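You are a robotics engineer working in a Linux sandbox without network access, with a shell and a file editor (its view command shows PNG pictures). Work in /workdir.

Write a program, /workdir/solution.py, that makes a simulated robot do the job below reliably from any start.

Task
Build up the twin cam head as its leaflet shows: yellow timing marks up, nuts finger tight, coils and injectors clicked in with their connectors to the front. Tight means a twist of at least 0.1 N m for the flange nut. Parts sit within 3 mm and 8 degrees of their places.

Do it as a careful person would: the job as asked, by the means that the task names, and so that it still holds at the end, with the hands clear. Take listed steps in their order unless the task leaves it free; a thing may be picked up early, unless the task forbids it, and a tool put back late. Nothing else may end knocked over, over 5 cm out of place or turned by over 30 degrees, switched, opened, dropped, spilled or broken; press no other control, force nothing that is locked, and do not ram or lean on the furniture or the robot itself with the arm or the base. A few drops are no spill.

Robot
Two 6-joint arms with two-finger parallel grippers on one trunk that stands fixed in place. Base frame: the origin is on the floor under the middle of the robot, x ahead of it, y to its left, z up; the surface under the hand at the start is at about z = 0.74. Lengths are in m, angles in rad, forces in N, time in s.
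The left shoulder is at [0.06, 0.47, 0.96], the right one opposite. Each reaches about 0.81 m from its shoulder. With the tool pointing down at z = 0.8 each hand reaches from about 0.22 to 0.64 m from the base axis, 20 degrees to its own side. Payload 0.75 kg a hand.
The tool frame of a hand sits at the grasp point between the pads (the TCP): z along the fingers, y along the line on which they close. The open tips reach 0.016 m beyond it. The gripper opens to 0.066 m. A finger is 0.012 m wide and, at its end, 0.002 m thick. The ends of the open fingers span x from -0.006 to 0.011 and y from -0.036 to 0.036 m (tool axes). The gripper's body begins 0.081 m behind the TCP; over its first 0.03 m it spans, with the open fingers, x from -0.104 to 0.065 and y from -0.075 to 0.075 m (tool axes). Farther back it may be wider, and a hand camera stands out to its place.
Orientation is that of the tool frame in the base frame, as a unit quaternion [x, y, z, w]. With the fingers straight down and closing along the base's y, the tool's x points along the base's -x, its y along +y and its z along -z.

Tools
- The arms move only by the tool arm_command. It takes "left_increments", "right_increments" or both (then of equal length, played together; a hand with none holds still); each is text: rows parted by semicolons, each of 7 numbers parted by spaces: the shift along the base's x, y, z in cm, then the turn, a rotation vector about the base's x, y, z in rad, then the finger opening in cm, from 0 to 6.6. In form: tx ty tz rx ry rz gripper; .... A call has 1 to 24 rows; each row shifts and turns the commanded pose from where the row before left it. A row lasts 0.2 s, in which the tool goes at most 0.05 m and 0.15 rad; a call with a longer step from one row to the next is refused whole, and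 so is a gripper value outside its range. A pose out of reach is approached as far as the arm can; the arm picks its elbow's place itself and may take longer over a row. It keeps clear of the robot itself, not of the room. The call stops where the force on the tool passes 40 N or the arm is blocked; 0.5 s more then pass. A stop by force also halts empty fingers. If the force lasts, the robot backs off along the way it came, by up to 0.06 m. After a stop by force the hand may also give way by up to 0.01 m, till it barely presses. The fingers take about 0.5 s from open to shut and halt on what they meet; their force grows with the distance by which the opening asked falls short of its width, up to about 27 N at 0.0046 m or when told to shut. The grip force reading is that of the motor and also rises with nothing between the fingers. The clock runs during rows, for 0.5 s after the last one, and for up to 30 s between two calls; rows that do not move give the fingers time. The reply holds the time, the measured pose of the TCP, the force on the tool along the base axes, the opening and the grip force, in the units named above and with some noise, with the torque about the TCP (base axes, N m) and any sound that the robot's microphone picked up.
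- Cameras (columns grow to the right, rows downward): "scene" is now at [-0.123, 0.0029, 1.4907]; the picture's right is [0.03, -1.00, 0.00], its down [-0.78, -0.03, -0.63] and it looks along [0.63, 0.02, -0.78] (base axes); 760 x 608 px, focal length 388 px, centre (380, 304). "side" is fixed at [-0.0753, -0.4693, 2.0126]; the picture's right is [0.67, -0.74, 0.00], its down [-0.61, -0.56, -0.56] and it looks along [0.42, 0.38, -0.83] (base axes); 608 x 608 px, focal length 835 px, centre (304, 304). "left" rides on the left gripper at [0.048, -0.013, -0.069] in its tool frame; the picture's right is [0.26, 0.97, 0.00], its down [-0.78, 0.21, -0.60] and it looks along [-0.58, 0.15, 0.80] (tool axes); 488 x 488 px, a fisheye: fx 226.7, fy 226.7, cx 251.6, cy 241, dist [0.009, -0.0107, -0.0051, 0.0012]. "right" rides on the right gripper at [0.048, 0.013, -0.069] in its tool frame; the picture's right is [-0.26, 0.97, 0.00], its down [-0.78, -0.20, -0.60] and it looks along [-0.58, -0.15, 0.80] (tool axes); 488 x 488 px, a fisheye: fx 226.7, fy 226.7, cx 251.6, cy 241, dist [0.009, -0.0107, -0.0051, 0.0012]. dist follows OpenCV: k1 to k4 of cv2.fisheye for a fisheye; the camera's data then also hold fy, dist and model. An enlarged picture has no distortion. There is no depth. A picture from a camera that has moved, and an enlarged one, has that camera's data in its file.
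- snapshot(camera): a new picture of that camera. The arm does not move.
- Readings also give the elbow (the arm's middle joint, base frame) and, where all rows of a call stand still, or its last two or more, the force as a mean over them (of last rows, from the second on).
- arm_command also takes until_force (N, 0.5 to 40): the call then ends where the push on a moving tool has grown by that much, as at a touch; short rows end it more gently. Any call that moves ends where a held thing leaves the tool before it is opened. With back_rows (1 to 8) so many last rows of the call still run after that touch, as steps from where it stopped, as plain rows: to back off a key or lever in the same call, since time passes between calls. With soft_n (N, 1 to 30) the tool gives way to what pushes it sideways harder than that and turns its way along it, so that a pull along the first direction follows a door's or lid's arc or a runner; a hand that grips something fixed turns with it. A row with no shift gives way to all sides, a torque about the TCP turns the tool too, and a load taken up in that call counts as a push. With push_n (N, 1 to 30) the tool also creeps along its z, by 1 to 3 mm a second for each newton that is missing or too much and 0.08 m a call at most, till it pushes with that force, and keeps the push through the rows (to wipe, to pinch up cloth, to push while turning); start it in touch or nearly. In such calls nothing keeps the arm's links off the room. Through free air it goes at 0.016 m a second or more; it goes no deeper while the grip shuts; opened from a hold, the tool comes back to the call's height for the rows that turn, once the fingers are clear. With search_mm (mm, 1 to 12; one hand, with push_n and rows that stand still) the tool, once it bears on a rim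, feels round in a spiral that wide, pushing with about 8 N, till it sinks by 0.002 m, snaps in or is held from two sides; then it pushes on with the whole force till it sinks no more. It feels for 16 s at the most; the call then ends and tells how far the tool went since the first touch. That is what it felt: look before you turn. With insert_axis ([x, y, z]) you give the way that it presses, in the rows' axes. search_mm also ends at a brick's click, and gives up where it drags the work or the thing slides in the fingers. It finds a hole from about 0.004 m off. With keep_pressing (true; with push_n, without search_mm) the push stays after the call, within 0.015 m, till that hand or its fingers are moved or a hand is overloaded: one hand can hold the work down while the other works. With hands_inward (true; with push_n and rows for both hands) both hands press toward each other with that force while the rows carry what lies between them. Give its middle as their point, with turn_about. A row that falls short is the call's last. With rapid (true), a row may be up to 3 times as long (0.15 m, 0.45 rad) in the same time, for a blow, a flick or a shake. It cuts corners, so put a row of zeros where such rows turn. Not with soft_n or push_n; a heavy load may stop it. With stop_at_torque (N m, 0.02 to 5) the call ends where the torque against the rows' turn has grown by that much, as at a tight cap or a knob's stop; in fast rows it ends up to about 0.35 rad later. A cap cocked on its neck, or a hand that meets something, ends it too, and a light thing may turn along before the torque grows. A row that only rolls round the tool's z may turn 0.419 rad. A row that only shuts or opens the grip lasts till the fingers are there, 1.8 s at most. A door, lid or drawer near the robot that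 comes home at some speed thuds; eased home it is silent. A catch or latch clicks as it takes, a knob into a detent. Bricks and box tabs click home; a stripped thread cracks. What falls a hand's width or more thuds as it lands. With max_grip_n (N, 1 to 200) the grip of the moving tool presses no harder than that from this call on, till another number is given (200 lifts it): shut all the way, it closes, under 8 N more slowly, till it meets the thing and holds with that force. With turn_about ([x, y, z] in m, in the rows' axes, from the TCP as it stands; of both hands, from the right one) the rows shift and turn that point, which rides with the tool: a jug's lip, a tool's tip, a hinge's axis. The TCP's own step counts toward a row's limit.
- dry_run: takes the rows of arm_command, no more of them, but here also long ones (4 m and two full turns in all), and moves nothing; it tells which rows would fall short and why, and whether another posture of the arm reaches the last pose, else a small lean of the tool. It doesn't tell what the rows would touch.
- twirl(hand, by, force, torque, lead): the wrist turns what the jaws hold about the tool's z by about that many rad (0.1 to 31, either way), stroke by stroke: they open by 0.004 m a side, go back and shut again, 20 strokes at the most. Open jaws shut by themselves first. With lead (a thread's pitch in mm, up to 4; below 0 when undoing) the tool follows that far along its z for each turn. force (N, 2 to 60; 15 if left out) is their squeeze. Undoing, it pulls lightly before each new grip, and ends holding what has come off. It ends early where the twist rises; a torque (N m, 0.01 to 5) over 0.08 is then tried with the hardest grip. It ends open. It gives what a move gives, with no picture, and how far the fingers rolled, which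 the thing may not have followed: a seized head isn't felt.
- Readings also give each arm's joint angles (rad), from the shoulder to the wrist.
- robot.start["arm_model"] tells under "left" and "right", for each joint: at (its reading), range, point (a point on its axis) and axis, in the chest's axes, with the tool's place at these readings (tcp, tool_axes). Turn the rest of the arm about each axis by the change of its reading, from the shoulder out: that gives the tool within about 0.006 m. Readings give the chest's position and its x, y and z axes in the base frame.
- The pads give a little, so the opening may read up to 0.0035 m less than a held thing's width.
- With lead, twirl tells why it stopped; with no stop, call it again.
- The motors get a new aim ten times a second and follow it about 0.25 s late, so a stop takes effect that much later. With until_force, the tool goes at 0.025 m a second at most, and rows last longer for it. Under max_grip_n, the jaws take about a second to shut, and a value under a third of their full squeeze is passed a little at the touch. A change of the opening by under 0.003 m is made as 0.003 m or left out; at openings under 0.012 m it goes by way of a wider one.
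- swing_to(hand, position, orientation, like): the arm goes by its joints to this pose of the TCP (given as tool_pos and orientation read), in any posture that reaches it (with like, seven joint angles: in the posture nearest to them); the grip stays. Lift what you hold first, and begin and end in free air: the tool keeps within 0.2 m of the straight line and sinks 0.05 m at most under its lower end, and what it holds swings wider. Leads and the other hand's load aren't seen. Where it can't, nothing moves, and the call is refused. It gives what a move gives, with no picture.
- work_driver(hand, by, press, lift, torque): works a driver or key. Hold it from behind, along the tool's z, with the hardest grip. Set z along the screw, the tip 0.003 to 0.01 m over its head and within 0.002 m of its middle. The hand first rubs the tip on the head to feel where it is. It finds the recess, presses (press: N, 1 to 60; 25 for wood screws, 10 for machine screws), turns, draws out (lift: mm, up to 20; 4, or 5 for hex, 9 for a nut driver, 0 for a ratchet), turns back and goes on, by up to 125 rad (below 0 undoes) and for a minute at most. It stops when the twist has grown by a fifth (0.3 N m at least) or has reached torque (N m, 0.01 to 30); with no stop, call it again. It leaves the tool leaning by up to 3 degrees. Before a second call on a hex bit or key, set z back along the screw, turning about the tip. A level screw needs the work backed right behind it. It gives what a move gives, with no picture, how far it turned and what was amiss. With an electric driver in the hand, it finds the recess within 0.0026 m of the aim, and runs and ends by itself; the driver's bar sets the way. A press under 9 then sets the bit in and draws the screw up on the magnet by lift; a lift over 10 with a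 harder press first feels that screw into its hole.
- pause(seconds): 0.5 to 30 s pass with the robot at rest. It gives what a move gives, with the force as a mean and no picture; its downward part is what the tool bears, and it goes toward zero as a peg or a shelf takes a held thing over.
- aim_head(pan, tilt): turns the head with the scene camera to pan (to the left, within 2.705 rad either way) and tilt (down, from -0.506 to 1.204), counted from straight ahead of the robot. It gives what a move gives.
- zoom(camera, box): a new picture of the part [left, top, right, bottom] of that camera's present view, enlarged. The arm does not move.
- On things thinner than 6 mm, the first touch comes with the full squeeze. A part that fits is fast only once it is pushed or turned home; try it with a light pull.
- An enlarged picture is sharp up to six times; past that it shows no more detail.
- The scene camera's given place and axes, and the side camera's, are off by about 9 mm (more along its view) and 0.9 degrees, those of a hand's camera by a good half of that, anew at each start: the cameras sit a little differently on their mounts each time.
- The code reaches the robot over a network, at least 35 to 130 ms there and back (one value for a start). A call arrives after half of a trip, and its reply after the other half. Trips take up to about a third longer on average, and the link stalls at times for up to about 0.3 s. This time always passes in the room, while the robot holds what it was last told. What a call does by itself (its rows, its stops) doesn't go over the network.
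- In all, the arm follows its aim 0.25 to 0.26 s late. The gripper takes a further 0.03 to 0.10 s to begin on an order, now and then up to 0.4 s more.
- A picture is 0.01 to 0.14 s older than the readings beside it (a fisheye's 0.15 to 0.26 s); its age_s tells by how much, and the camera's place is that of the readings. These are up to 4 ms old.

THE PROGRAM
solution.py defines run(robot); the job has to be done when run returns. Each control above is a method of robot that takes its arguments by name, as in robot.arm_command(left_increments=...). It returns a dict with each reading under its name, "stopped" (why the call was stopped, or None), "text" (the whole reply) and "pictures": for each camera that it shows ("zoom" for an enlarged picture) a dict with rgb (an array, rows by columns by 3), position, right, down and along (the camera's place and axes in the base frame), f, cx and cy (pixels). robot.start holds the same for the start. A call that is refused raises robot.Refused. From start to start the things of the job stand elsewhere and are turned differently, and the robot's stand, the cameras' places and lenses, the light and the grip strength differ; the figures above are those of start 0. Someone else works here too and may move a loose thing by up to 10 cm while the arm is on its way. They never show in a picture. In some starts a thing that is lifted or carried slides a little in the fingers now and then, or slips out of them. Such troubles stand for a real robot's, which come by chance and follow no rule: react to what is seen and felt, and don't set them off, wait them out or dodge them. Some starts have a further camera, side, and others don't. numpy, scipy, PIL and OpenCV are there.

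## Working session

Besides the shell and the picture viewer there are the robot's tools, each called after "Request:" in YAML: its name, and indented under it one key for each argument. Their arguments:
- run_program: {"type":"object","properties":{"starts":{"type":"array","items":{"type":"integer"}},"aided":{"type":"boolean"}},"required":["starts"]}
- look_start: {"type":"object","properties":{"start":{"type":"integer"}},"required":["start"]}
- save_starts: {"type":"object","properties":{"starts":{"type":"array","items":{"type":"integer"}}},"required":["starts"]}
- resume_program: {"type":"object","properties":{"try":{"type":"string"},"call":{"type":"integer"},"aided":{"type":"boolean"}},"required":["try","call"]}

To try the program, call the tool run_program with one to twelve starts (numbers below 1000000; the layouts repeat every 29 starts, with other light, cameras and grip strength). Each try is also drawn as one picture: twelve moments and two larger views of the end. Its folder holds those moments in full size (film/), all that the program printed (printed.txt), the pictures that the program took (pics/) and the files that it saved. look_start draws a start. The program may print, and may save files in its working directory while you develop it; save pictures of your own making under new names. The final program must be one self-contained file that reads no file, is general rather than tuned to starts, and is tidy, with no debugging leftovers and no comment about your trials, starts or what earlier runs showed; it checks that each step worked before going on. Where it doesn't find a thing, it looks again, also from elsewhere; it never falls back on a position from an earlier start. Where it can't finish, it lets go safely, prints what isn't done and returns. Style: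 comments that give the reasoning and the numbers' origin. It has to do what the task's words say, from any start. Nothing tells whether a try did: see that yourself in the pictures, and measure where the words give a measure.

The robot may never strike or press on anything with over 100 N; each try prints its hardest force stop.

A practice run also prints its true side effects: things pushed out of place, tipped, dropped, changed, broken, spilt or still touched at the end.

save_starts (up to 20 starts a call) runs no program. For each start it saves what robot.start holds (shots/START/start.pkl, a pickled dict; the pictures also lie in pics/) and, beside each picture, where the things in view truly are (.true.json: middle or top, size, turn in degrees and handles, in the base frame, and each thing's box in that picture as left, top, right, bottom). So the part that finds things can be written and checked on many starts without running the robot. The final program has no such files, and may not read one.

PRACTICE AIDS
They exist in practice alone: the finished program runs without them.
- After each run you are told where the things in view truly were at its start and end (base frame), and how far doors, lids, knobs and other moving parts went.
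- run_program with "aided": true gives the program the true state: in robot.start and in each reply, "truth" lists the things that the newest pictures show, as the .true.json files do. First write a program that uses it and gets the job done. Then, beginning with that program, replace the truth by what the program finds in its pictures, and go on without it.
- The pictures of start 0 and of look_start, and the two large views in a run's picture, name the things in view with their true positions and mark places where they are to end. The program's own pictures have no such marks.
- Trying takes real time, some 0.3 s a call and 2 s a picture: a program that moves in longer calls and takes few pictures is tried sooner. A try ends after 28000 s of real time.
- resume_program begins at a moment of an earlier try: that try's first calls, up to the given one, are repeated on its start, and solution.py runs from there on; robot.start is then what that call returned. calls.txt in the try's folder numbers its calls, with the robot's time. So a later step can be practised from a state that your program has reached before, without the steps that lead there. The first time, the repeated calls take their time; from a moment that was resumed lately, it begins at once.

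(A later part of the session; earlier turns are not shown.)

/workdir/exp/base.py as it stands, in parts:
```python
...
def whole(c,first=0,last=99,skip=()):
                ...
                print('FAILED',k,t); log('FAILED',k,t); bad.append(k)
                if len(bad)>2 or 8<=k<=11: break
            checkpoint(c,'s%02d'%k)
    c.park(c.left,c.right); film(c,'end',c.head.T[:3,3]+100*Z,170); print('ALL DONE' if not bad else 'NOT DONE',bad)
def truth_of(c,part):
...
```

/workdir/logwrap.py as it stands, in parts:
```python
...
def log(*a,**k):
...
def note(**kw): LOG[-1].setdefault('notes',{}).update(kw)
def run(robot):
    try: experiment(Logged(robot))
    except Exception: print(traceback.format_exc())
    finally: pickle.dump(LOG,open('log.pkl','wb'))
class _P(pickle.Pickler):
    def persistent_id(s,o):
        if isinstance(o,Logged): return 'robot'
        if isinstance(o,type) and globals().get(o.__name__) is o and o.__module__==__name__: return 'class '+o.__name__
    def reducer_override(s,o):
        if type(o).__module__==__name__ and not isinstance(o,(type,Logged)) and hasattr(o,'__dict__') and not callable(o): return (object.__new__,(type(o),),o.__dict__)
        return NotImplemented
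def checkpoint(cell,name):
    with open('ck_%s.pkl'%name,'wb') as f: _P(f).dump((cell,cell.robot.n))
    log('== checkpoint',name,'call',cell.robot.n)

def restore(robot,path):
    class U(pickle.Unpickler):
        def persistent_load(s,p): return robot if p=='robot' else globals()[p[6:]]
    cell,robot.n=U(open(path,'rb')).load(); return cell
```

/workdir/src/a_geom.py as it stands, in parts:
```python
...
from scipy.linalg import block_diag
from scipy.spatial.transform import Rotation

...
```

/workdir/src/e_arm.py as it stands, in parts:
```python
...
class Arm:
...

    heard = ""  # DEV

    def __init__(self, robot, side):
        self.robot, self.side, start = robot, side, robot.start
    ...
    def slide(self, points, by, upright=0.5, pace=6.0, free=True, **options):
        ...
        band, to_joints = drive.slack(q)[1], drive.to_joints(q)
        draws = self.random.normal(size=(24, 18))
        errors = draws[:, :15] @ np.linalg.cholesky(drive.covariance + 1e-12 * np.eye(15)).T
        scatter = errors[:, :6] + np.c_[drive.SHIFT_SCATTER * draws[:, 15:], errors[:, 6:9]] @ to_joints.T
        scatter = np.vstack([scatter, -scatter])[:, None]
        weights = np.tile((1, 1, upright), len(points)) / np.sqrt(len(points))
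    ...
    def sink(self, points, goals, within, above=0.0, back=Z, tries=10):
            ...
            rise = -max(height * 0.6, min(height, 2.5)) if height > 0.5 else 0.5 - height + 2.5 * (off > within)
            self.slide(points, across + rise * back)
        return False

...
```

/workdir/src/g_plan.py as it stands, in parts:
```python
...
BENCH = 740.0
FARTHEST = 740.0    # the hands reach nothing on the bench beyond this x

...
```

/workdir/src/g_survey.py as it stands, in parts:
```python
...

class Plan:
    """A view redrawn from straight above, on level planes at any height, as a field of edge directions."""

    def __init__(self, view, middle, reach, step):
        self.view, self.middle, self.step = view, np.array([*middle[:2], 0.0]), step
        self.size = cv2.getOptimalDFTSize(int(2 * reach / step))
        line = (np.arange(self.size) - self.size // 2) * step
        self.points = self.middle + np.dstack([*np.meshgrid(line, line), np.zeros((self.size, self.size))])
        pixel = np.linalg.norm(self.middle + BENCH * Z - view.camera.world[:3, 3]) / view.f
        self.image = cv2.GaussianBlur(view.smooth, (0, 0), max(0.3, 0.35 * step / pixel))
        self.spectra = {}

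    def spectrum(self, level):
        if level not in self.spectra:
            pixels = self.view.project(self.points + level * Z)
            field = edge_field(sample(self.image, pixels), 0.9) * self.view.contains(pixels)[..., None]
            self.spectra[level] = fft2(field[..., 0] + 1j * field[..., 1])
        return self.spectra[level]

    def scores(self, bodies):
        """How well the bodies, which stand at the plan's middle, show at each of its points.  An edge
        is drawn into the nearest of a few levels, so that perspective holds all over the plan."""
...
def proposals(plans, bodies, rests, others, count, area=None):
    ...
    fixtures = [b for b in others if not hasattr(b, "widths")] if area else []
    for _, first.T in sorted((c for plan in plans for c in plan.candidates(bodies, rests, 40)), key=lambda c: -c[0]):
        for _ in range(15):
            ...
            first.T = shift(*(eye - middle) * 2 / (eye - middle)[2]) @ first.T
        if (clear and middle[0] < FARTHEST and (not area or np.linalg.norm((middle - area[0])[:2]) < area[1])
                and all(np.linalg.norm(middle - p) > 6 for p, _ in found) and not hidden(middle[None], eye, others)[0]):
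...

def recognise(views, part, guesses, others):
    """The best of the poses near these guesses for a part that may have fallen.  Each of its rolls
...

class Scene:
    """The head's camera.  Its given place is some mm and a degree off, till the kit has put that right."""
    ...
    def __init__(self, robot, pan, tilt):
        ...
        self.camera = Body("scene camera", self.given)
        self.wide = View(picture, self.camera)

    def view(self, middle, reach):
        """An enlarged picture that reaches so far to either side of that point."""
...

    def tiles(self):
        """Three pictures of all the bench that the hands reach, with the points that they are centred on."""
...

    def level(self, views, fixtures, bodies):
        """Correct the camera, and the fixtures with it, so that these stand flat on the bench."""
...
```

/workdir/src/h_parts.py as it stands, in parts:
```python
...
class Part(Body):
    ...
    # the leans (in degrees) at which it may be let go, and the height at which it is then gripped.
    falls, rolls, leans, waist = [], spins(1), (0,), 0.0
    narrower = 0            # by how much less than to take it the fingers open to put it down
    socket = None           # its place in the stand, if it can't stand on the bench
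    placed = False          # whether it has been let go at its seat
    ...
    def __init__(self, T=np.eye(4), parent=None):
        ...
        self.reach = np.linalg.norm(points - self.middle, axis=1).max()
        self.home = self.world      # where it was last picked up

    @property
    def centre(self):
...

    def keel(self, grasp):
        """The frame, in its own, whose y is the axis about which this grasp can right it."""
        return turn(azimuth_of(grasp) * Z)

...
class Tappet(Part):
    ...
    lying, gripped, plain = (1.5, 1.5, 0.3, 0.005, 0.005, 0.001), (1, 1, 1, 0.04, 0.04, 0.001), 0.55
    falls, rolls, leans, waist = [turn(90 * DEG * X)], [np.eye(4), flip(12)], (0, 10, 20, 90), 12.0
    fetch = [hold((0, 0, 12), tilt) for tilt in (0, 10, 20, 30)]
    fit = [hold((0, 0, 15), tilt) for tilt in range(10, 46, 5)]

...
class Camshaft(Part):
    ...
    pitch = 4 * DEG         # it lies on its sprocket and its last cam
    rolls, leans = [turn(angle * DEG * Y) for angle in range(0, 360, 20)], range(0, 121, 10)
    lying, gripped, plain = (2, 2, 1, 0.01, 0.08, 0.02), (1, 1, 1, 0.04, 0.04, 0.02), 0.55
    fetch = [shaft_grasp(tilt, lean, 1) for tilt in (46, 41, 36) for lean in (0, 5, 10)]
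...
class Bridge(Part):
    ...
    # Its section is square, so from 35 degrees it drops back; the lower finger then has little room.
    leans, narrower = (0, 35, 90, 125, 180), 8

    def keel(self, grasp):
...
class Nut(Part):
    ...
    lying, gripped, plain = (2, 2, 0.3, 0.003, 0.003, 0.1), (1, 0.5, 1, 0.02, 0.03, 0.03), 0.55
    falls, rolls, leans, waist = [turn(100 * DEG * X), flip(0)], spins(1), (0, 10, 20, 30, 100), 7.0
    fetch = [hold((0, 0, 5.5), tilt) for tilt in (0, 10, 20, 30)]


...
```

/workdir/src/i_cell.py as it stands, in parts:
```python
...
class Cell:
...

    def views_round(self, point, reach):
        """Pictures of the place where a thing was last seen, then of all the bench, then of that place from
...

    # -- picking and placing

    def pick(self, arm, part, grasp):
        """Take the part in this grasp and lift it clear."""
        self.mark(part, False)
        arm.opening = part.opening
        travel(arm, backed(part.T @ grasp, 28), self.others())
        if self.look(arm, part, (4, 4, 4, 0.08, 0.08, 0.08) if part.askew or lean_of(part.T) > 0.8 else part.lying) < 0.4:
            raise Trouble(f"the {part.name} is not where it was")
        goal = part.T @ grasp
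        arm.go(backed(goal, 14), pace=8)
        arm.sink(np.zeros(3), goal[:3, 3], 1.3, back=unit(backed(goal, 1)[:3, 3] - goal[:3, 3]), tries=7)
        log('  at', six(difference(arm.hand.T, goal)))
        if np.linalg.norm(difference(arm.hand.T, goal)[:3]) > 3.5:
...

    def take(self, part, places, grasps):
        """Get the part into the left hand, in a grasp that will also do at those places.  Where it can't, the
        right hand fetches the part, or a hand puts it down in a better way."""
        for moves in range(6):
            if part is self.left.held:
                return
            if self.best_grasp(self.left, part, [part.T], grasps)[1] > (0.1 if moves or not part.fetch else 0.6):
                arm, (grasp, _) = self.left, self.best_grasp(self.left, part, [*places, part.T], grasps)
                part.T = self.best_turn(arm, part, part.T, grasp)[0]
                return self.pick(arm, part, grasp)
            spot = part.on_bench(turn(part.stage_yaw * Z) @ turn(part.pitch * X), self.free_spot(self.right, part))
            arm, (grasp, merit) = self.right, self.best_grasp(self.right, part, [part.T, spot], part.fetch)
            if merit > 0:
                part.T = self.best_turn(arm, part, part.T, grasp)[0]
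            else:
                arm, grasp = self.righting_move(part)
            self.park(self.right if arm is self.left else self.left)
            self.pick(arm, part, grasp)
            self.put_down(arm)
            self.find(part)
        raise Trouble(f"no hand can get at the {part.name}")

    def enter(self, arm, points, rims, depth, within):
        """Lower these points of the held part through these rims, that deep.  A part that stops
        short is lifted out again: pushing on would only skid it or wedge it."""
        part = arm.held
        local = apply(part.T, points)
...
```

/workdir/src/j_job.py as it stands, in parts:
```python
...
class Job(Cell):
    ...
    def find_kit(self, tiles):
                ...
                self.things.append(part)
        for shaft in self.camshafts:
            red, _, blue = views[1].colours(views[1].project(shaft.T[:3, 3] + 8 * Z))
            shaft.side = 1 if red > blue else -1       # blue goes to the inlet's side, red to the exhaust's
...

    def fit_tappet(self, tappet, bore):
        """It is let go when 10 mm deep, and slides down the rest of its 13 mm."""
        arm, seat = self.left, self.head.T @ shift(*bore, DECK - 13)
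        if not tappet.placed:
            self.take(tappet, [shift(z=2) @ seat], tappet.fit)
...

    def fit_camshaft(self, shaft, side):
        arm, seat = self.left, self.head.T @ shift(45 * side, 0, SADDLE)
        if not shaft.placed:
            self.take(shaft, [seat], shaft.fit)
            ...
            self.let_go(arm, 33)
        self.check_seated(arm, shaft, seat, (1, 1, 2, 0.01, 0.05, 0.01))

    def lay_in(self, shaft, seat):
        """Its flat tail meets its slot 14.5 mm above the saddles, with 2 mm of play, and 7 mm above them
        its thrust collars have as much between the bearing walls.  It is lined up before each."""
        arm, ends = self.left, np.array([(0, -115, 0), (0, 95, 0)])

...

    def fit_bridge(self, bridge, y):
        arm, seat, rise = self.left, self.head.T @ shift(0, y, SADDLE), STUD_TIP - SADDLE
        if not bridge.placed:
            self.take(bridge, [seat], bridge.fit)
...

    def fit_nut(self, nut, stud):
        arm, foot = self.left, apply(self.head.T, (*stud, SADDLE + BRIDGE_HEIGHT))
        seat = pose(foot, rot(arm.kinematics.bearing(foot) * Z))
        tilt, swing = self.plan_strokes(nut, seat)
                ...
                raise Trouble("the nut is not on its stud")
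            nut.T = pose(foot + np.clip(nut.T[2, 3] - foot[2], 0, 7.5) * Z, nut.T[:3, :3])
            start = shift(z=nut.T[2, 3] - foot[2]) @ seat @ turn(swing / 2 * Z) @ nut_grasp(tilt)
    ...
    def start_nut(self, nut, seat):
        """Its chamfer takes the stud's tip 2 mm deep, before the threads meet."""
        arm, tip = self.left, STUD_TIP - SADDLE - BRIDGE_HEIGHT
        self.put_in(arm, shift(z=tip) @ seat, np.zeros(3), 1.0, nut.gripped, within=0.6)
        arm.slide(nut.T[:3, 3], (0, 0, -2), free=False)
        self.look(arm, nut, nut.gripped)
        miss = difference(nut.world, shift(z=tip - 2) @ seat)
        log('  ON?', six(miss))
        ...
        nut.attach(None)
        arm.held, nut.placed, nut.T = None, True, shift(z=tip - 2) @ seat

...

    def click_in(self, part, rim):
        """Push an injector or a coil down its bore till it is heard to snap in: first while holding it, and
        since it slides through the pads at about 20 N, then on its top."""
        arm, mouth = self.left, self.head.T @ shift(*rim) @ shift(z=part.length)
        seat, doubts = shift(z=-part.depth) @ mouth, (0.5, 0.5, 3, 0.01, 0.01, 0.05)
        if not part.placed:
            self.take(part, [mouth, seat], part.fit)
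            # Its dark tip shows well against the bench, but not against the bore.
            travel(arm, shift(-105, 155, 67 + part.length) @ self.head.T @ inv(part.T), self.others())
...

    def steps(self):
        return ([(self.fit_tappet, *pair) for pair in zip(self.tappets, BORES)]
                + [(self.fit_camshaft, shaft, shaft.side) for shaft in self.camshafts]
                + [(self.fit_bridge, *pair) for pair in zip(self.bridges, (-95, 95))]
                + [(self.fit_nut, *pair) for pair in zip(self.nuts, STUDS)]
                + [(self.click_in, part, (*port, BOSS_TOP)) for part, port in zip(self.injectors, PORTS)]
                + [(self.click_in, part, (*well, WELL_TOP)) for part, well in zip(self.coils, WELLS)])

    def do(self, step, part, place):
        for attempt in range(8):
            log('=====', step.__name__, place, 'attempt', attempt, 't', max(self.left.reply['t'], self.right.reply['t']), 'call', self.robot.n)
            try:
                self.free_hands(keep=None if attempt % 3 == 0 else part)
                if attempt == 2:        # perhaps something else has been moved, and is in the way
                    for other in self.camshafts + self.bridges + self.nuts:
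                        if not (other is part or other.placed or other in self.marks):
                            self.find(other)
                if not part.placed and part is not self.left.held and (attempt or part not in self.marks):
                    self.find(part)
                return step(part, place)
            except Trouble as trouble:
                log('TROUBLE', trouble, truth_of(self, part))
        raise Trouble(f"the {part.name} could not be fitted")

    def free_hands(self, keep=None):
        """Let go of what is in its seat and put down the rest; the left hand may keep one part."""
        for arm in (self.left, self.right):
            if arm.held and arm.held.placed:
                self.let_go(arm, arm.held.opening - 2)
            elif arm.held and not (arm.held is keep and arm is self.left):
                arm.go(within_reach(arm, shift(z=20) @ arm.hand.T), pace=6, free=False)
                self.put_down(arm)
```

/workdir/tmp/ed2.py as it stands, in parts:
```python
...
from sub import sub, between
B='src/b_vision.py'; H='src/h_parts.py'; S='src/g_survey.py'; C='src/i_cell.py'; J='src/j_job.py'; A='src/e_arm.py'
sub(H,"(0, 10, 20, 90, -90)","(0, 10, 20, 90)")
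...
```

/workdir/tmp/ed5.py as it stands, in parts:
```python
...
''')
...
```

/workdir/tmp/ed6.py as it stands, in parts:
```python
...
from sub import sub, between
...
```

View /workdir/tmp/a.png

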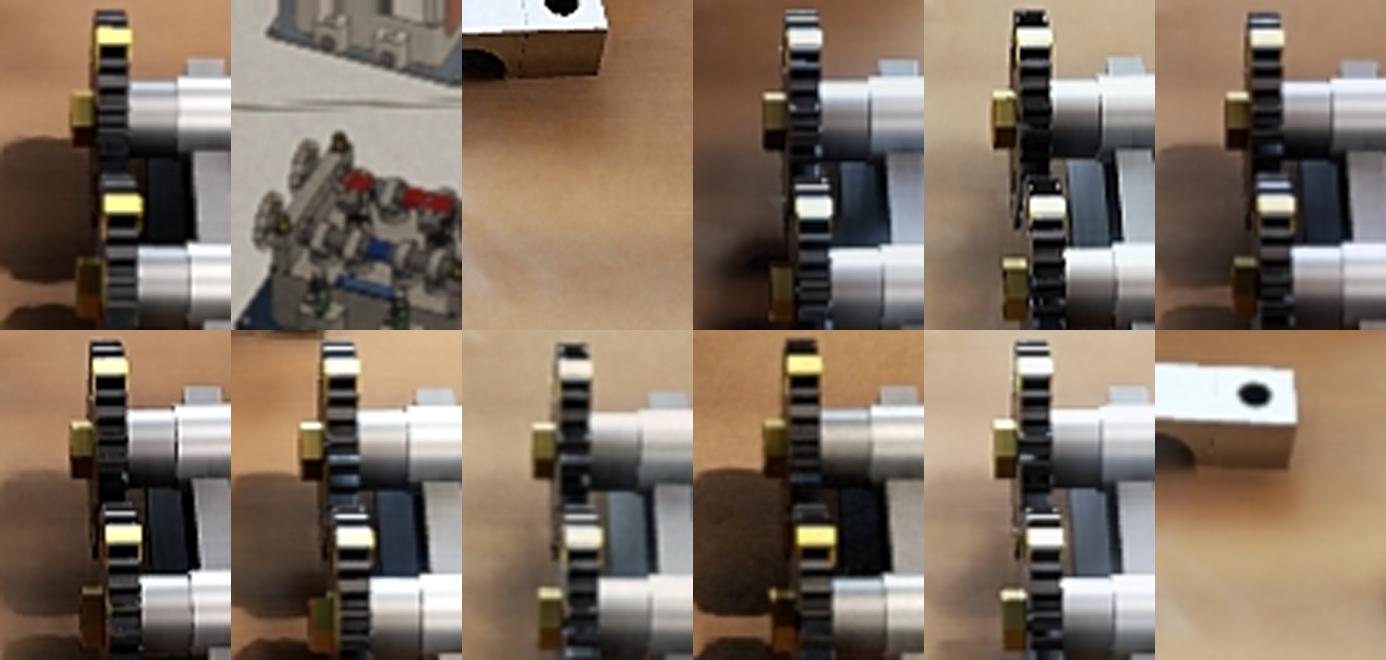

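```bash
cd /workdir && cp -r src old/src_052 && cat > tmp/p1.py <<'EOF'
import sys; sys.path.insert(0,'/workdir')
from sub import sub,between
G,C,J,H,A='src/g_survey.py','src/i_cell.py','src/j_job.py','src/h_parts.py','src/e_arm.py'
between(G,'class Plan:','    def scores(self','''class Plan:
    """A view redrawn from straight above, on level planes at any height, as a field of edge directions.
    The edges of an earlier view are taken off it, so that what has come since stands out."""

    def __init__(self, view, middle, reach, step, earlier=None):
        self.view, self.middle, self.step = view, np.array([*middle[:2], 0.0]), step
        self.size = cv2.getOptimalDFTSize(int(2 * reach / step))
        line = (np.arange(self.size) - self.size // 2) * step
        self.points = self.middle + np.dstack([*np.meshgrid(line, line), np.zeros((self.size, self.size))])
        pixel = np.linalg.norm(self.middle + BENCH * Z - view.camera.world[:3, 3]) / view.f
        self.images = [cv2.GaussianBlur(v.smooth, (0, 0), max(0.3, 0.35 * step / pixel)) for v in (view, earlier) if v]
        self.spectra = {}

    def spectrum(self, level):
        if level not in self.spectra:
            pixels = self.view.project(self.points + level * Z)
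            field = sum(sign * edge_field(sample(image, pixels), 0.9) for sign, image in zip((1, -1), self.images))
            self.spectra[level] = fft2((field[..., 0] + 1j * field[..., 1]) * self.view.contains(pixels))
        return self.spectra[level]

''')
sub(G,'plan.candidates(bodies, rests, 40)','plan.candidates(bodies, rests, 80)')
between(G,'def recognise(','class Scene:','''def recognise(view, part, guess, others):
    """The best pose near this guess for a part that may have fallen.  Each of its rolls gets a chance, and
    it is taken to lie askew only where that shows clearly better."""
    best = Trial(0, 0, guess, False)
    for _ in range(2):
        for T in [best.T @ roll for roll in part.rolls]:
            trial = try_pose([view], [part], T, others)
            trial = trial._replace(askew=best.askew, evidence=trial.evidence * (1 if part.agrees(view) else 0.7))
            best = max(best, trial, key=lambda trial: trial.evidence)
        part.T = best.T
        cast_about(view, [part], part, level_doubts(part.T, 3, 0.06, 0.5, 0.12), others, blurs=(6, 4, 2))
        tilted = try_pose([view], [part], part.T, others, 4, 0.1)
        if tilted.quality > best.quality + 0.1 * (not best.askew):
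            best = tilted
    part.T = best.T
    # The few edges of a mostly hidden thing are too easily found in anything else.
    bare = len(Edges(view, part, [part, *others]).rows) / max(len(Edges(view, part, [part]).rows), 1)
    return best._replace(quality=best.quality * min(1, 0.5 + bare) - 0.05 * best.askew)


''')
sub(G,'''        self.wide = View(picture, self.camera)
''','''        self.wide = View(picture, self.camera)
        self.first = self.tiles(440)        # the bench as it was, up to the robot's trunk
''')
between(G,'    def tiles(self):','    def level(','''    def tiles(self, x=520):
        """Three pictures of all the bench that the hands reach, with the points that they are centred on."""
        return [(self.view((x, y, BENCH + 30), 300), (x, y)) for y in (380, 0, -380)]

    def changes(self, step):
        """Plans of what has changed on the bench."""
        camera, self.camera.T = self.camera.T, self.given       # so the pictures cover the same as the first
        tiles, self.camera.T = self.tiles(440), camera
        return [Plan(view, middle, 330, step, first) for (view, middle), (first, _) in zip(tiles, self.first)]

    def seeming(self, part, others):
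        """How well the part seems to show at its pose in the first pictures, when it was not there."""
        stand_in = Body("", part.T, part.shape)
        return Fit([view for view, _ in self.first], [stand_in], {stand_in: level_doubts(part.T, 1, 0.02)}, others, (1.5, 1)).quality()

''')
between(C,'    def views_round(','    # -- picking and placing','''    def leads(self, part, others):
        """Rounds of views with guesses at the part's pose: where it was last seen, wherever the bench has changed,
        and from a hand, which sees behind what hides it from the scene camera."""
        believed, last, step = part.T, part.centre, min(1.5, part.reach / 9)
        yaws = (min(15, 200 / part.reach), part.swerve)         # its ends are to be off by under 2 mm
        rests = standing(*yaws, part.on_bench(turn(azimuth_of(believed) * Z) @ turn(part.pitch * X))) * (part.socket is None)
        rests += [T for fall in part.falls for T in standing(yaws[0], 360, part.on_bench(fall))]

        def closely(T):
            return self.scene.view(apply(T, part.middle), part.reach + 60), T

        yield [closely(believed)]
        yield map(closely, proposals(self.scene.changes(step), [part], rests, others, 6, self.area))
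        arm = self.left if last[1] > 0 else self.right
        over = within_reach(arm, pose((*last[:2], BENCH), aim(arm.kinematics.bearing(last), 30 * DEG)) @ shift(z=-220))
        if not arm.held and ease(arm, over) > 0:
            travel(arm, over, others)
            wide = arm.snapshot()
            sight(arm, self.marks, wide)
            view = arm.zoom(wide, wide.project(last), 250)
            yield [(view, T) for T in proposals([Plan(view, last, 130 + part.reach, step)], [part], rests, others, 5, self.area)]

    def find(self, part):
        """Make sure of a part's place, and search for it if it has fallen or is not where it was."""
        self.park(self.left, self.right)
        if not part.fallen and self.spot(part):
            return
        self.mark(part, False)
        others, best = self.others(part), Trial(part.plain - 0.05, 0, part.T, False)
        for leads, enough in zip(self.leads(part, others), (0.8, part.plain + 0.05, 1)):
            for view, guess in leads:
                trial = recognise(view, part, guess, others)
                q0 = trial.quality  # DEV
                if np.linalg.norm(part.centre - part.origin) > 15:      # any clutter shows some 30 % of the edges
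                    trial = trial._replace(quality=trial.quality - max(self.scene.seeming(part, others) - 0.3, 0))
                best = max(best, trial, key=lambda trial: trial.quality)
                log('   guess', part.name, '%.2f %.2f' % (q0, trial.quality), trial.askew, part.centre, 'lean %.0f' % (lean_of(part.T) / DEG))
                if best is trial: show(Fit([view], [part], {}, others, (1,)), 'find_' + part.name)
                if best.quality > 0.8:
                    break
            part.T, part.askew = best.T, best.askew
            log('  FOUND' if best.evidence else '  not found', part.name, '%.2f' % best.quality, part.askew, part.centre, 'z', part.T[:3, 2], truth_of(self, part))
            if best.quality > enough:
                break
        if not best.evidence:
            raise Trouble(f"the {part.name} is nowhere to be seen")
        part.fallen = False

''')
sub(C,'''        """Take the part in this grasp and lift it clear."""''','''        """Take the part in this grasp and lift it clear, unless a close look shows that it lies otherwise."""''')
sub(C,'''        arm.opening = part.opening
        travel(arm, backed(part.T @ grasp, 28), self.others())
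''','''        arm.opening, planned = part.opening, part.T @ grasp
        travel(arm, backed(planned, 28), self.others())
''')
sub(C,'''        goal = part.T @ grasp
        arm.go(backed(goal, 14), pace=8)''','''        goal = part.T @ grasp
        if np.linalg.norm(difference(goal, planned) / np.repeat((8, 8 * DEG), 3)) > 1:
            return
        arm.go(backed(goal, 14), pace=8)''')
between(C,'    def take(self','    def enter(','''    def take(self, part, places, grasps):
        """Get the part into the left hand, in a grasp that will also do at those places.  Where it can't, the
        right hand fetches the part, or a hand puts it down in a better way."""
        for moves in range(8):
            if part is self.left.held:
                return
            if self.best_grasp(self.left, part, [part.T], grasps)[1] > (0.1 if moves or not part.fetch else 0.6):
                grasp, _ = self.best_grasp(self.left, part, [*places, part.T], grasps)
                part.T = self.best_turn(self.left, part, part.T, grasp)[0]
                self.park(self.right)
                self.pick(self.left, part, grasp)
                continue
            spot = part.on_bench(turn(part.stage_yaw * Z) @ turn(part.pitch * X), self.free_spot(self.right, part))
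            arm, (grasp, merit) = self.right, self.best_grasp(self.right, part, [part.T, spot], part.fetch)
            if merit > 0:
                part.T = self.best_turn(arm, part, part.T, grasp)[0]
            else:
                arm, grasp = self.righting_move(part)
            self.park(self.right if arm is self.left else self.left)
            self.pick(arm, part, grasp)
            if arm.held:
                self.put_down(arm)
                self.find(part)
        raise Trouble(f"no hand can get at the {part.name}")

''')
sub(A,'''            self.slide(points, across + rise * back)
''','''            if not self.slide(points, across + rise * back):
                break
''')
sub(A,'''        if not part.placed:
            part.T, part.fallen = part.home, True
''','''        if not part.placed:         # it lies about where it came from, or else below
            near = np.linalg.norm((part.T - part.home)[:2, 3]) < 60
            part.T, part.fallen = part.home if near else part.on_bench(part.T, part.centre[:2]), True
''')
sub(A,'''        draws = self.random.normal(size=(24, 18))
        errors = draws[:, :15] @ np.linalg.cholesky(drive.covariance + 1e-12 * np.eye(15)).T
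        scatter = errors[:, :6] + np.c_[drive.SHIFT_SCATTER * draws[:, 15:], errors[:, 6:9]] @ to_joints.T
''','''        errors = self.random.multivariate_normal(np.zeros(9), drive.covariance[:9, :9], 24, check_valid="ignore")
        scatter = errors[:, :6] + np.c_[self.random.normal(0, drive.SHIFT_SCATTER, (24, 3)), errors[:, 6:]] @ to_joints.T
''')
sub(A,'''    heard = ""  # DEV

''','')
sub(H,'''    falls, rolls, leans, waist = [], spins(1), (0,), 0.0
''','''    falls, rolls, leans, waist = [], spins(1), (0,), 0.0
    swerve = 360            # the range of turns on the bench, in degrees, in which it is then looked for
''')
sub(H,'''        self.home = self.world      # where it was last picked up
''','''        self.home = self.world      # where it was last picked up
        self.origin = None          # where its middle was at the start
''')
sub(H,'''    def keel(self, grasp):
        """The frame''','''    def agrees(self, view):
        """Whether its colours in this view fit its pose."""
        return True

    def keel(self, grasp):
        """The frame''')
sub(H,'''[np.eye(4), flip(12)], (0, 10, 20, 90), 12.0
''','''[np.eye(4), flip(12)], (0, 10, 20, 90), 12.0
    swerve = 15
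''')
sub(H,'''    rolls, leans = [turn(angle * DEG * Y) for angle in range(0, 360, 20)], range(0, 121, 10)
''','''    rolls, leans, swerve = [turn(angle * DEG * Y) for angle in range(0, 360, 20)], range(0, 121, 10), 100
''')
sub(H,'''    def keel(self, grasp):
        return np.eye(4)
''','''    def agrees(self, view):
        """Whether the timing mark is at its place.  It is the sprocket's one bright tooth, 12 degrees wide;
        the others only glint.  Glare may bleach it, so its hue is no help."""
        angles = np.arange(-180, 180, 2) * DEG
        radials = np.c_[np.sin(angles), 0 * angles, np.cos(angles)]
        rim = apply(self.world, 122 * Y + 29 * radials)
        pixels = view.project(rim)
        facing = np.sum(unit(view.camera.world[:3, 3] - rim) * (radials @ self.world[:3, :3].T), 1) * view.contains(pixels)
        bright = minimum_filter1d(view.colours(pixels)[:, :2].mean(1) * (facing > 0.35), 4, mode="wrap")
        if bright.max() > 100:
            return bright[np.abs(angles) < 14 * DEG].max() > 0.9 * bright.max()
        return facing[angles == 0][0] < 0.55

    def keel(self, grasp):
        return np.eye(4)
''')
sub('src/a_geom.py','from scipy.spatial','from scipy.ndimage import minimum_filter1d\nfrom scipy.spatial')
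sub(H,'''    leans, narrower = (0, 35, 90, 125, 180), 8
''','''    leans, narrower, swerve = (0, 35, 90, 125, 180), 8, 180
''')
sub(H,'''spins(1), (0, 10, 20, 30, 100), 7.0
''','''spins(1), (0, 10, 20, 30, 100), 7.0
    swerve = 60
''')
# ---- job
sub(J,'''        for shaft in self.camshafts:
            red,''','''        for part in stock + self.bridges + self.nuts:
            part.origin = part.centre
        for shaft in self.camshafts:
            red,''')
sub(J,'''    def fit_tappet(self, tappet, bore):
        """It is let go when 10 mm deep, and slides down the rest of its 13 mm."""
        arm, seat = self.left, self.head.T @ shift(*bore, DECK - 13)
''','''    def fit_tappet(self, tappet, seat):
        """It is let go when 10 mm deep, and slides down the rest of its 13 mm."""
        arm = self.left
''')
sub(J,'''    def fit_camshaft(self, shaft, side):
        arm, seat = self.left, self.head.T @ shift(45 * side, 0, SADDLE)
''','''    def fit_camshaft(self, shaft, seat):
        arm = self.left
''')
sub(J,'''        self.check_seated(arm, shaft, seat, (1, 1, 2, 0.01, 0.05, 0.01))
''','''        self.check_seated(arm, shaft, seat, (1, 1, 2, 0.01, 0.05, 0.01))
        self.park(arm)
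        if not shaft.agrees(self.scene.view(apply(seat, 122 * Y), 80)):     # its tail fits either way up
            shaft.T, shaft.placed = seat @ turn(np.pi * Y), False
            raise Trouble("the camshaft's timing mark is not up")
''')
sub(J,'''    def fit_bridge(self, bridge, y):
        arm, seat, rise = self.left, self.head.T @ shift(0, y, SADDLE), STUD_TIP - SADDLE
''','''    def fit_bridge(self, bridge, seat):
        arm, rise = self.left, STUD_TIP - SADDLE
''')
sub(J,'''    def fit_nut(self, nut, stud):
        arm, foot = self.left, apply(self.head.T, (*stud, SADDLE + BRIDGE_HEIGHT))
''','''    def fit_nut(self, nut, started):
        arm, foot = self.left, started[:3, 3] - NUT_TRAVEL * Z
''')
sub(J,'np.clip(nut.T[2, 3] - foot[2], 0, 7.5)','np.clip(nut.T[2, 3] - foot[2], 0, NUT_TRAVEL)')
sub(J,'''        arm, tip = self.left, STUD_TIP - SADDLE - BRIDGE_HEIGHT
        self.put_in(arm, shift(z=tip) @ seat,''','''        arm, started = self.left, shift(z=NUT_TRAVEL) @ seat
        self.put_in(arm, shift(z=2) @ started,''')
sub(J,'difference(nut.world, shift(z=tip - 2) @ seat)','difference(nut.world, started)')
sub(J,'None, True, shift(z=tip - 2) @ seat','None, True, started')
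sub(J,'''    def click_in(self, part, rim):''','''    def click_in(self, part, seat):''')
sub(J,'''        arm, mouth = self.left, self.head.T @ shift(*rim) @ shift(z=part.length)
        seat, doubts = shift(z=-part.depth) @ mouth, (0.5, 0.5, 3, 0.01, 0.01, 0.05)
''','''        arm, mouth, doubts = self.left, shift(z=part.depth) @ seat, (0.5, 0.5, 3, 0.01, 0.01, 0.05)
''')
between(J,'    def steps(self):','    def free_hands(','''    def steps(self):
        """What is to be done with which part, and where on the head, in the leaflet's order."""
        steps = [(self.fit_tappet, part, (*bore, DECK - 13)) for part, bore in zip(self.tappets, BORES)]
        steps += [(self.fit_camshaft, part, (45 * part.side, 0, SADDLE)) for part in self.camshafts]
        steps += [(self.fit_bridge, part, (0, y, SADDLE)) for part, y in zip(self.bridges, (-95, 95))]
        steps += [(self.fit_nut, part, (*stud, SADDLE + BRIDGE_HEIGHT + NUT_TRAVEL)) for part, stud in zip(self.nuts, STUDS)]
        for parts, places, rim in ((self.injectors, PORTS, BOSS_TOP), (self.coils, WELLS, WELL_TOP)):
            steps += [(self.click_in, part, (*place, rim + part.length - part.depth)) for part, place in zip(parts, places)]
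        return [(step, part, self.head.T @ shift(*place)) for step, part, place in steps]

    def do(self, step, part, seat):
        """Try a step again and again, each time from what is then to be seen."""
        for attempt in range(10):
            log('=====', step.__name__, apply(inv(self.head.T), seat[:3, 3]).round(), 'attempt', attempt, 't', max(self.left.reply['t'], self.right.reply['t']), 'call', self.robot.n)
            try:
                self.free_hands(keep=None if attempt % 3 == 0 else part)
                if attempt == 3:        # perhaps something else has been moved, and is in the way
                    for other in self.camshafts + self.bridges + self.nuts:
                        if not (other is part or other.placed or other in self.marks):
                            self.find(other)
                if not part.placed and part is not self.left.held and (attempt or part not in self.marks):
                    self.find(part)
                return step(part, seat)
            except (Trouble, self.robot.Refused) as trouble:
                log('TROUBLE', trouble, truth_of(self, part))
                print(f"Setback: {trouble}.")
                if part.fallen and np.linalg.norm((part.centre - apply(seat, part.middle))[:2]) < 12:
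                    part.T, part.placed, part.fallen = seat, True, False        # it may have dropped into its seat
        raise Trouble(f"the {part.name} could not be fitted")

''')
open(J,'a').write('''
    def leave(self):
        """End with the hands empty and clear.  What can't be put down properly is lowered onto whatever is below."""
        for action in (self.free_hands, self.lower_and_release, lambda: self.park(self.left, self.right)):
            try:
                action()
            except (Trouble, self.robot.Refused) as trouble:
                print(f"Setback: {trouble}.")

    def lower_and_release(self):
        for arm in (self.left, self.right):
            if arm.held:
                for _ in range(40):
                    before = arm.hand.T[2, 3]
                    if not arm.slide(np.zeros(3), (0, 0, -6), upright=1, free=False) or before - arm.hand.T[2, 3] < 1:
                        break
                self.let_go(arm, arm.held.opening)
''')
open('src/z_run.py','w').write('''

def run(robot):
    job, todo = Job(robot), None
    try:
        job.survey()
        job.calibrate()
        todo = job.steps()
        while todo:
            job.do(*todo[0])
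            todo.pop(0)
    except (Trouble, robot.Refused) as trouble:
        print(f"Stopped: {trouble}.")
    job.leave()
    if todo == []:
        print("The head is built.")
    else:
        print("Not done:", ", ".join(part.name for _, part, _ in todo) if todo else "all of the job")
''')
EOF
python3 tmp/p1.py; sed -n 1,30p src/c_shapes.py
```

```text
# ---------------------------------------------------------------- the kit
# All sizes were measured in enlarged pictures from several sides.  The head's frame stands on
# the bench under its middle: x from inlet to exhaust, y towards the sprockets' end.

DECK = 84.0         # the face with the tappet bores
SADDLE = 110.0      # the camshafts' axis, and the face that the bridges sit on
STUD_TIP = 137.5
WELL_TOP = 104.0    # the coils' tubes
BOSS_TOP = 63.0     # the injectors' bosses
TAPPET_HEIGHT, BRIDGE_HEIGHT, NUT_HEIGHT = 24.0, 18.0, 13.0
NUT_FLATS, PITCH = 13.0, 1.25
INJECTOR_LENGTH, COIL_LENGTH = 63.5, 106.1
BORES = [(x, y) for x in (45, -45) for y in (-62, -26, 26, 62)]
STUDS = [(x, y) for y in (-95, 95) for x in (70, -70)]
WELLS = [(0, -44), (0, 44)]
PORTS = [(-100.5, -44), (-100.5, 44)]
LABEL_X = 73.0      # the INLET and EXHAUST labels lie this far either side of the middle


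def head_shape():
    s = Shape(4)
    s.slab((-95, 95), (-144.6, 144.6), (0, 7), 9)
    s.slab((-84.8, 84.8), (-107.8, 107.8), (7, DECK), 9)
    for x, y in BORES:
        s.circle((x, y, DECK), 15)
    for x, y in STUDS:
        s.rod((x, y, SADDLE), (x, y, STUD_TIP - 1), 4, rims=(False, False))
        s.circle((x, y, STUD_TIP), 3.1)
```

```bash
cd /workdir && cat > tmp/p2.py <<'EOF'
import sys; sys.path.insert(0,'/workdir')
from sub import sub,between
G,C,J,H,A='src/g_survey.py','src/i_cell.py','src/j_job.py','src/h_parts.py','src/e_arm.py'
sub(G,'''        self.first = self.tiles(440)        # the bench as it was, up to the robot's trunk
''','''        self.first = None       # the tiles of the bench as it was at the start
''')
between(G,'    def changes(self','    def seeming(','''    def changes(self, step):
        """Plans of what has changed on the bench."""
        return [Plan(self.view((*middle, BENCH + 30), 300), middle, 330, step, first) for first, middle in self.first]

''')
sub(J,'''        for part in stock + self.bridges + self.nuts:
            part.origin''','''        self.scene.first = self.scene.tiles(440)        # things may roll as near as the robot's trunk
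        for part in stock + self.bridges + self.nuts:
            part.origin''')
sub('src/c_shapes.py','NUT_FLATS, PITCH = 13.0, 1.25\n','NUT_FLATS, PITCH = 13.0, 1.25\nNUT_TRAVEL = 7.5    # from where its thread takes down to the bridge\n')
EOF
python3 tmp/p2.py; grep -n "LABEL_X" src/*.py; cat > exp/full.py <<'EOF'
def experiment(robot):
    c=Job(robot); c.survey(); c.calibrate(); checkpoint(c,'cal'); whole(c)
EOF
python3 - <<'EOF'
import re
s=open('/workdir/exp/base.py').read()
s=s.replace("if len(bad)>2 or 8<=k<=11: break","if len(bad)>1 or 8<=k<=11: break").replace("    c.park(c.left,c.right); film(","    c.leave(); film(")
open('/workdir/exp/base.py','w').write(s)
EOF
./mk.sh exp/base.py exp/full.py; python3 -m pyflakes solution.py 2>/dev/null | head
cat > tmp/t5.py <<'EOF'
import sys,time,glob; sys.path.insert(0,'/workdir'); import os; os.chdir('/workdir/tmp')
import solution as S; from replay import Replay
from solution import *
S.log=lambda *a,**k:None
for run in sorted(os.path.basename(p) for p in glob.glob('/workdir/runs/046_*')):
    r=Replay(run); r.strict=False; L=pickle.load(open('/workdir/runs/%s/log.pkl'%run,'rb'))
    c=S.restore(r,'/workdir/runs/%s/ck_cal.pkl'%run); r.n=[d["n"] for d in L if d["call"]=="zoom" and d["kw"]["camera"]=="scene"][0]-1
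    v=c.scene.tiles()[1][0]; out=[]
    for s in c.camshafts:
        T=s.T; o=''
        for a in range(-180,180,20): s.T=T@turn(a*DEG*Y); o+='.X'[int(s.agrees(v))]
        out.append(o)
    print(run,*out)
run='052_start4'
r=Replay(run); r.strict=False
c=S.restore(r,'/workdir/runs/%s/ck_drop488.pkl'%run)
part=c.right.held; part.attach(None); c.right.held=None
r.n=529
pt=np.array([339.3,-4.8,768.]); view=c.scene.view(pt,130+part.reach)
t=time.time()
rests=standing(1.6,100,part.on_bench(turn(part.pitch*X)))
for T in proposals([Plan(view,pt,130+part.reach,1.5)],[part],rests,c.others(part),3,c.area):
    tr=recognise(view,part,T,c.others(part)); print(tr.quality,tr.T[:3,3],tr.T[:3,2],tr.askew,time.time()-t)
EOF
python3 tmp/t5.py
```

```text
src/c_shapes.py:20:LABEL_X = 73.0      # the INLET and EXHAUST labels lie this far either side of the middle
src/c_shapes.py:41:        s.outline(rectangle((side * LABEL_X - 8, side * LABEL_X + 8), (-38, 38), DECK))
046_start1 .........X........ ....X....X........
046_start10 ...XXX............ .......XX.........
046_start11 ....XXXXXXX....... ..........X.......
046_start12 .........X........ ....X....X........
046_start13 .........X........ ....X....X........
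046_start14 .........X........ ....X....X........
046_start2 .........X........ ....X....X........
046_start5 .........X........ ....X....X........
046_start6 .........X........ ....X....X........
046_start7 .........X........ ....X....X........
046_start8 .........X........ ....X....X........
046_start9 ....X............. ........XX........
0.8248645967204117 [314.03  -8.17 759.93] [ 0.64 -0.06  0.76] False 3.5186612606048584
0.0 [ 69.29 -13.94 759.93] [-0.   -0.07  1.  ] False 3.739471912384033
0.0 [ 69.56 -61.92 759.93] [ 0.01 -0.07  1.  ] False 3.971452474594116
```

```bash
cd /workdir && python3 - <<'EOF'
from sub import sub
sub('src/g_survey.py','middle[0] < FARTHEST','NEAREST < middle[0] < FARTHEST')
sub('src/g_plan.py','''FARTHEST = 740.0    # the hands reach nothing on the bench beyond this x''','''NEAREST, FARTHEST = 200.0, 740.0    # the hands reach the bench between these x''')
EOF
./mk.sh exp/base.py exp/full.py
```

```text
(no output)
```

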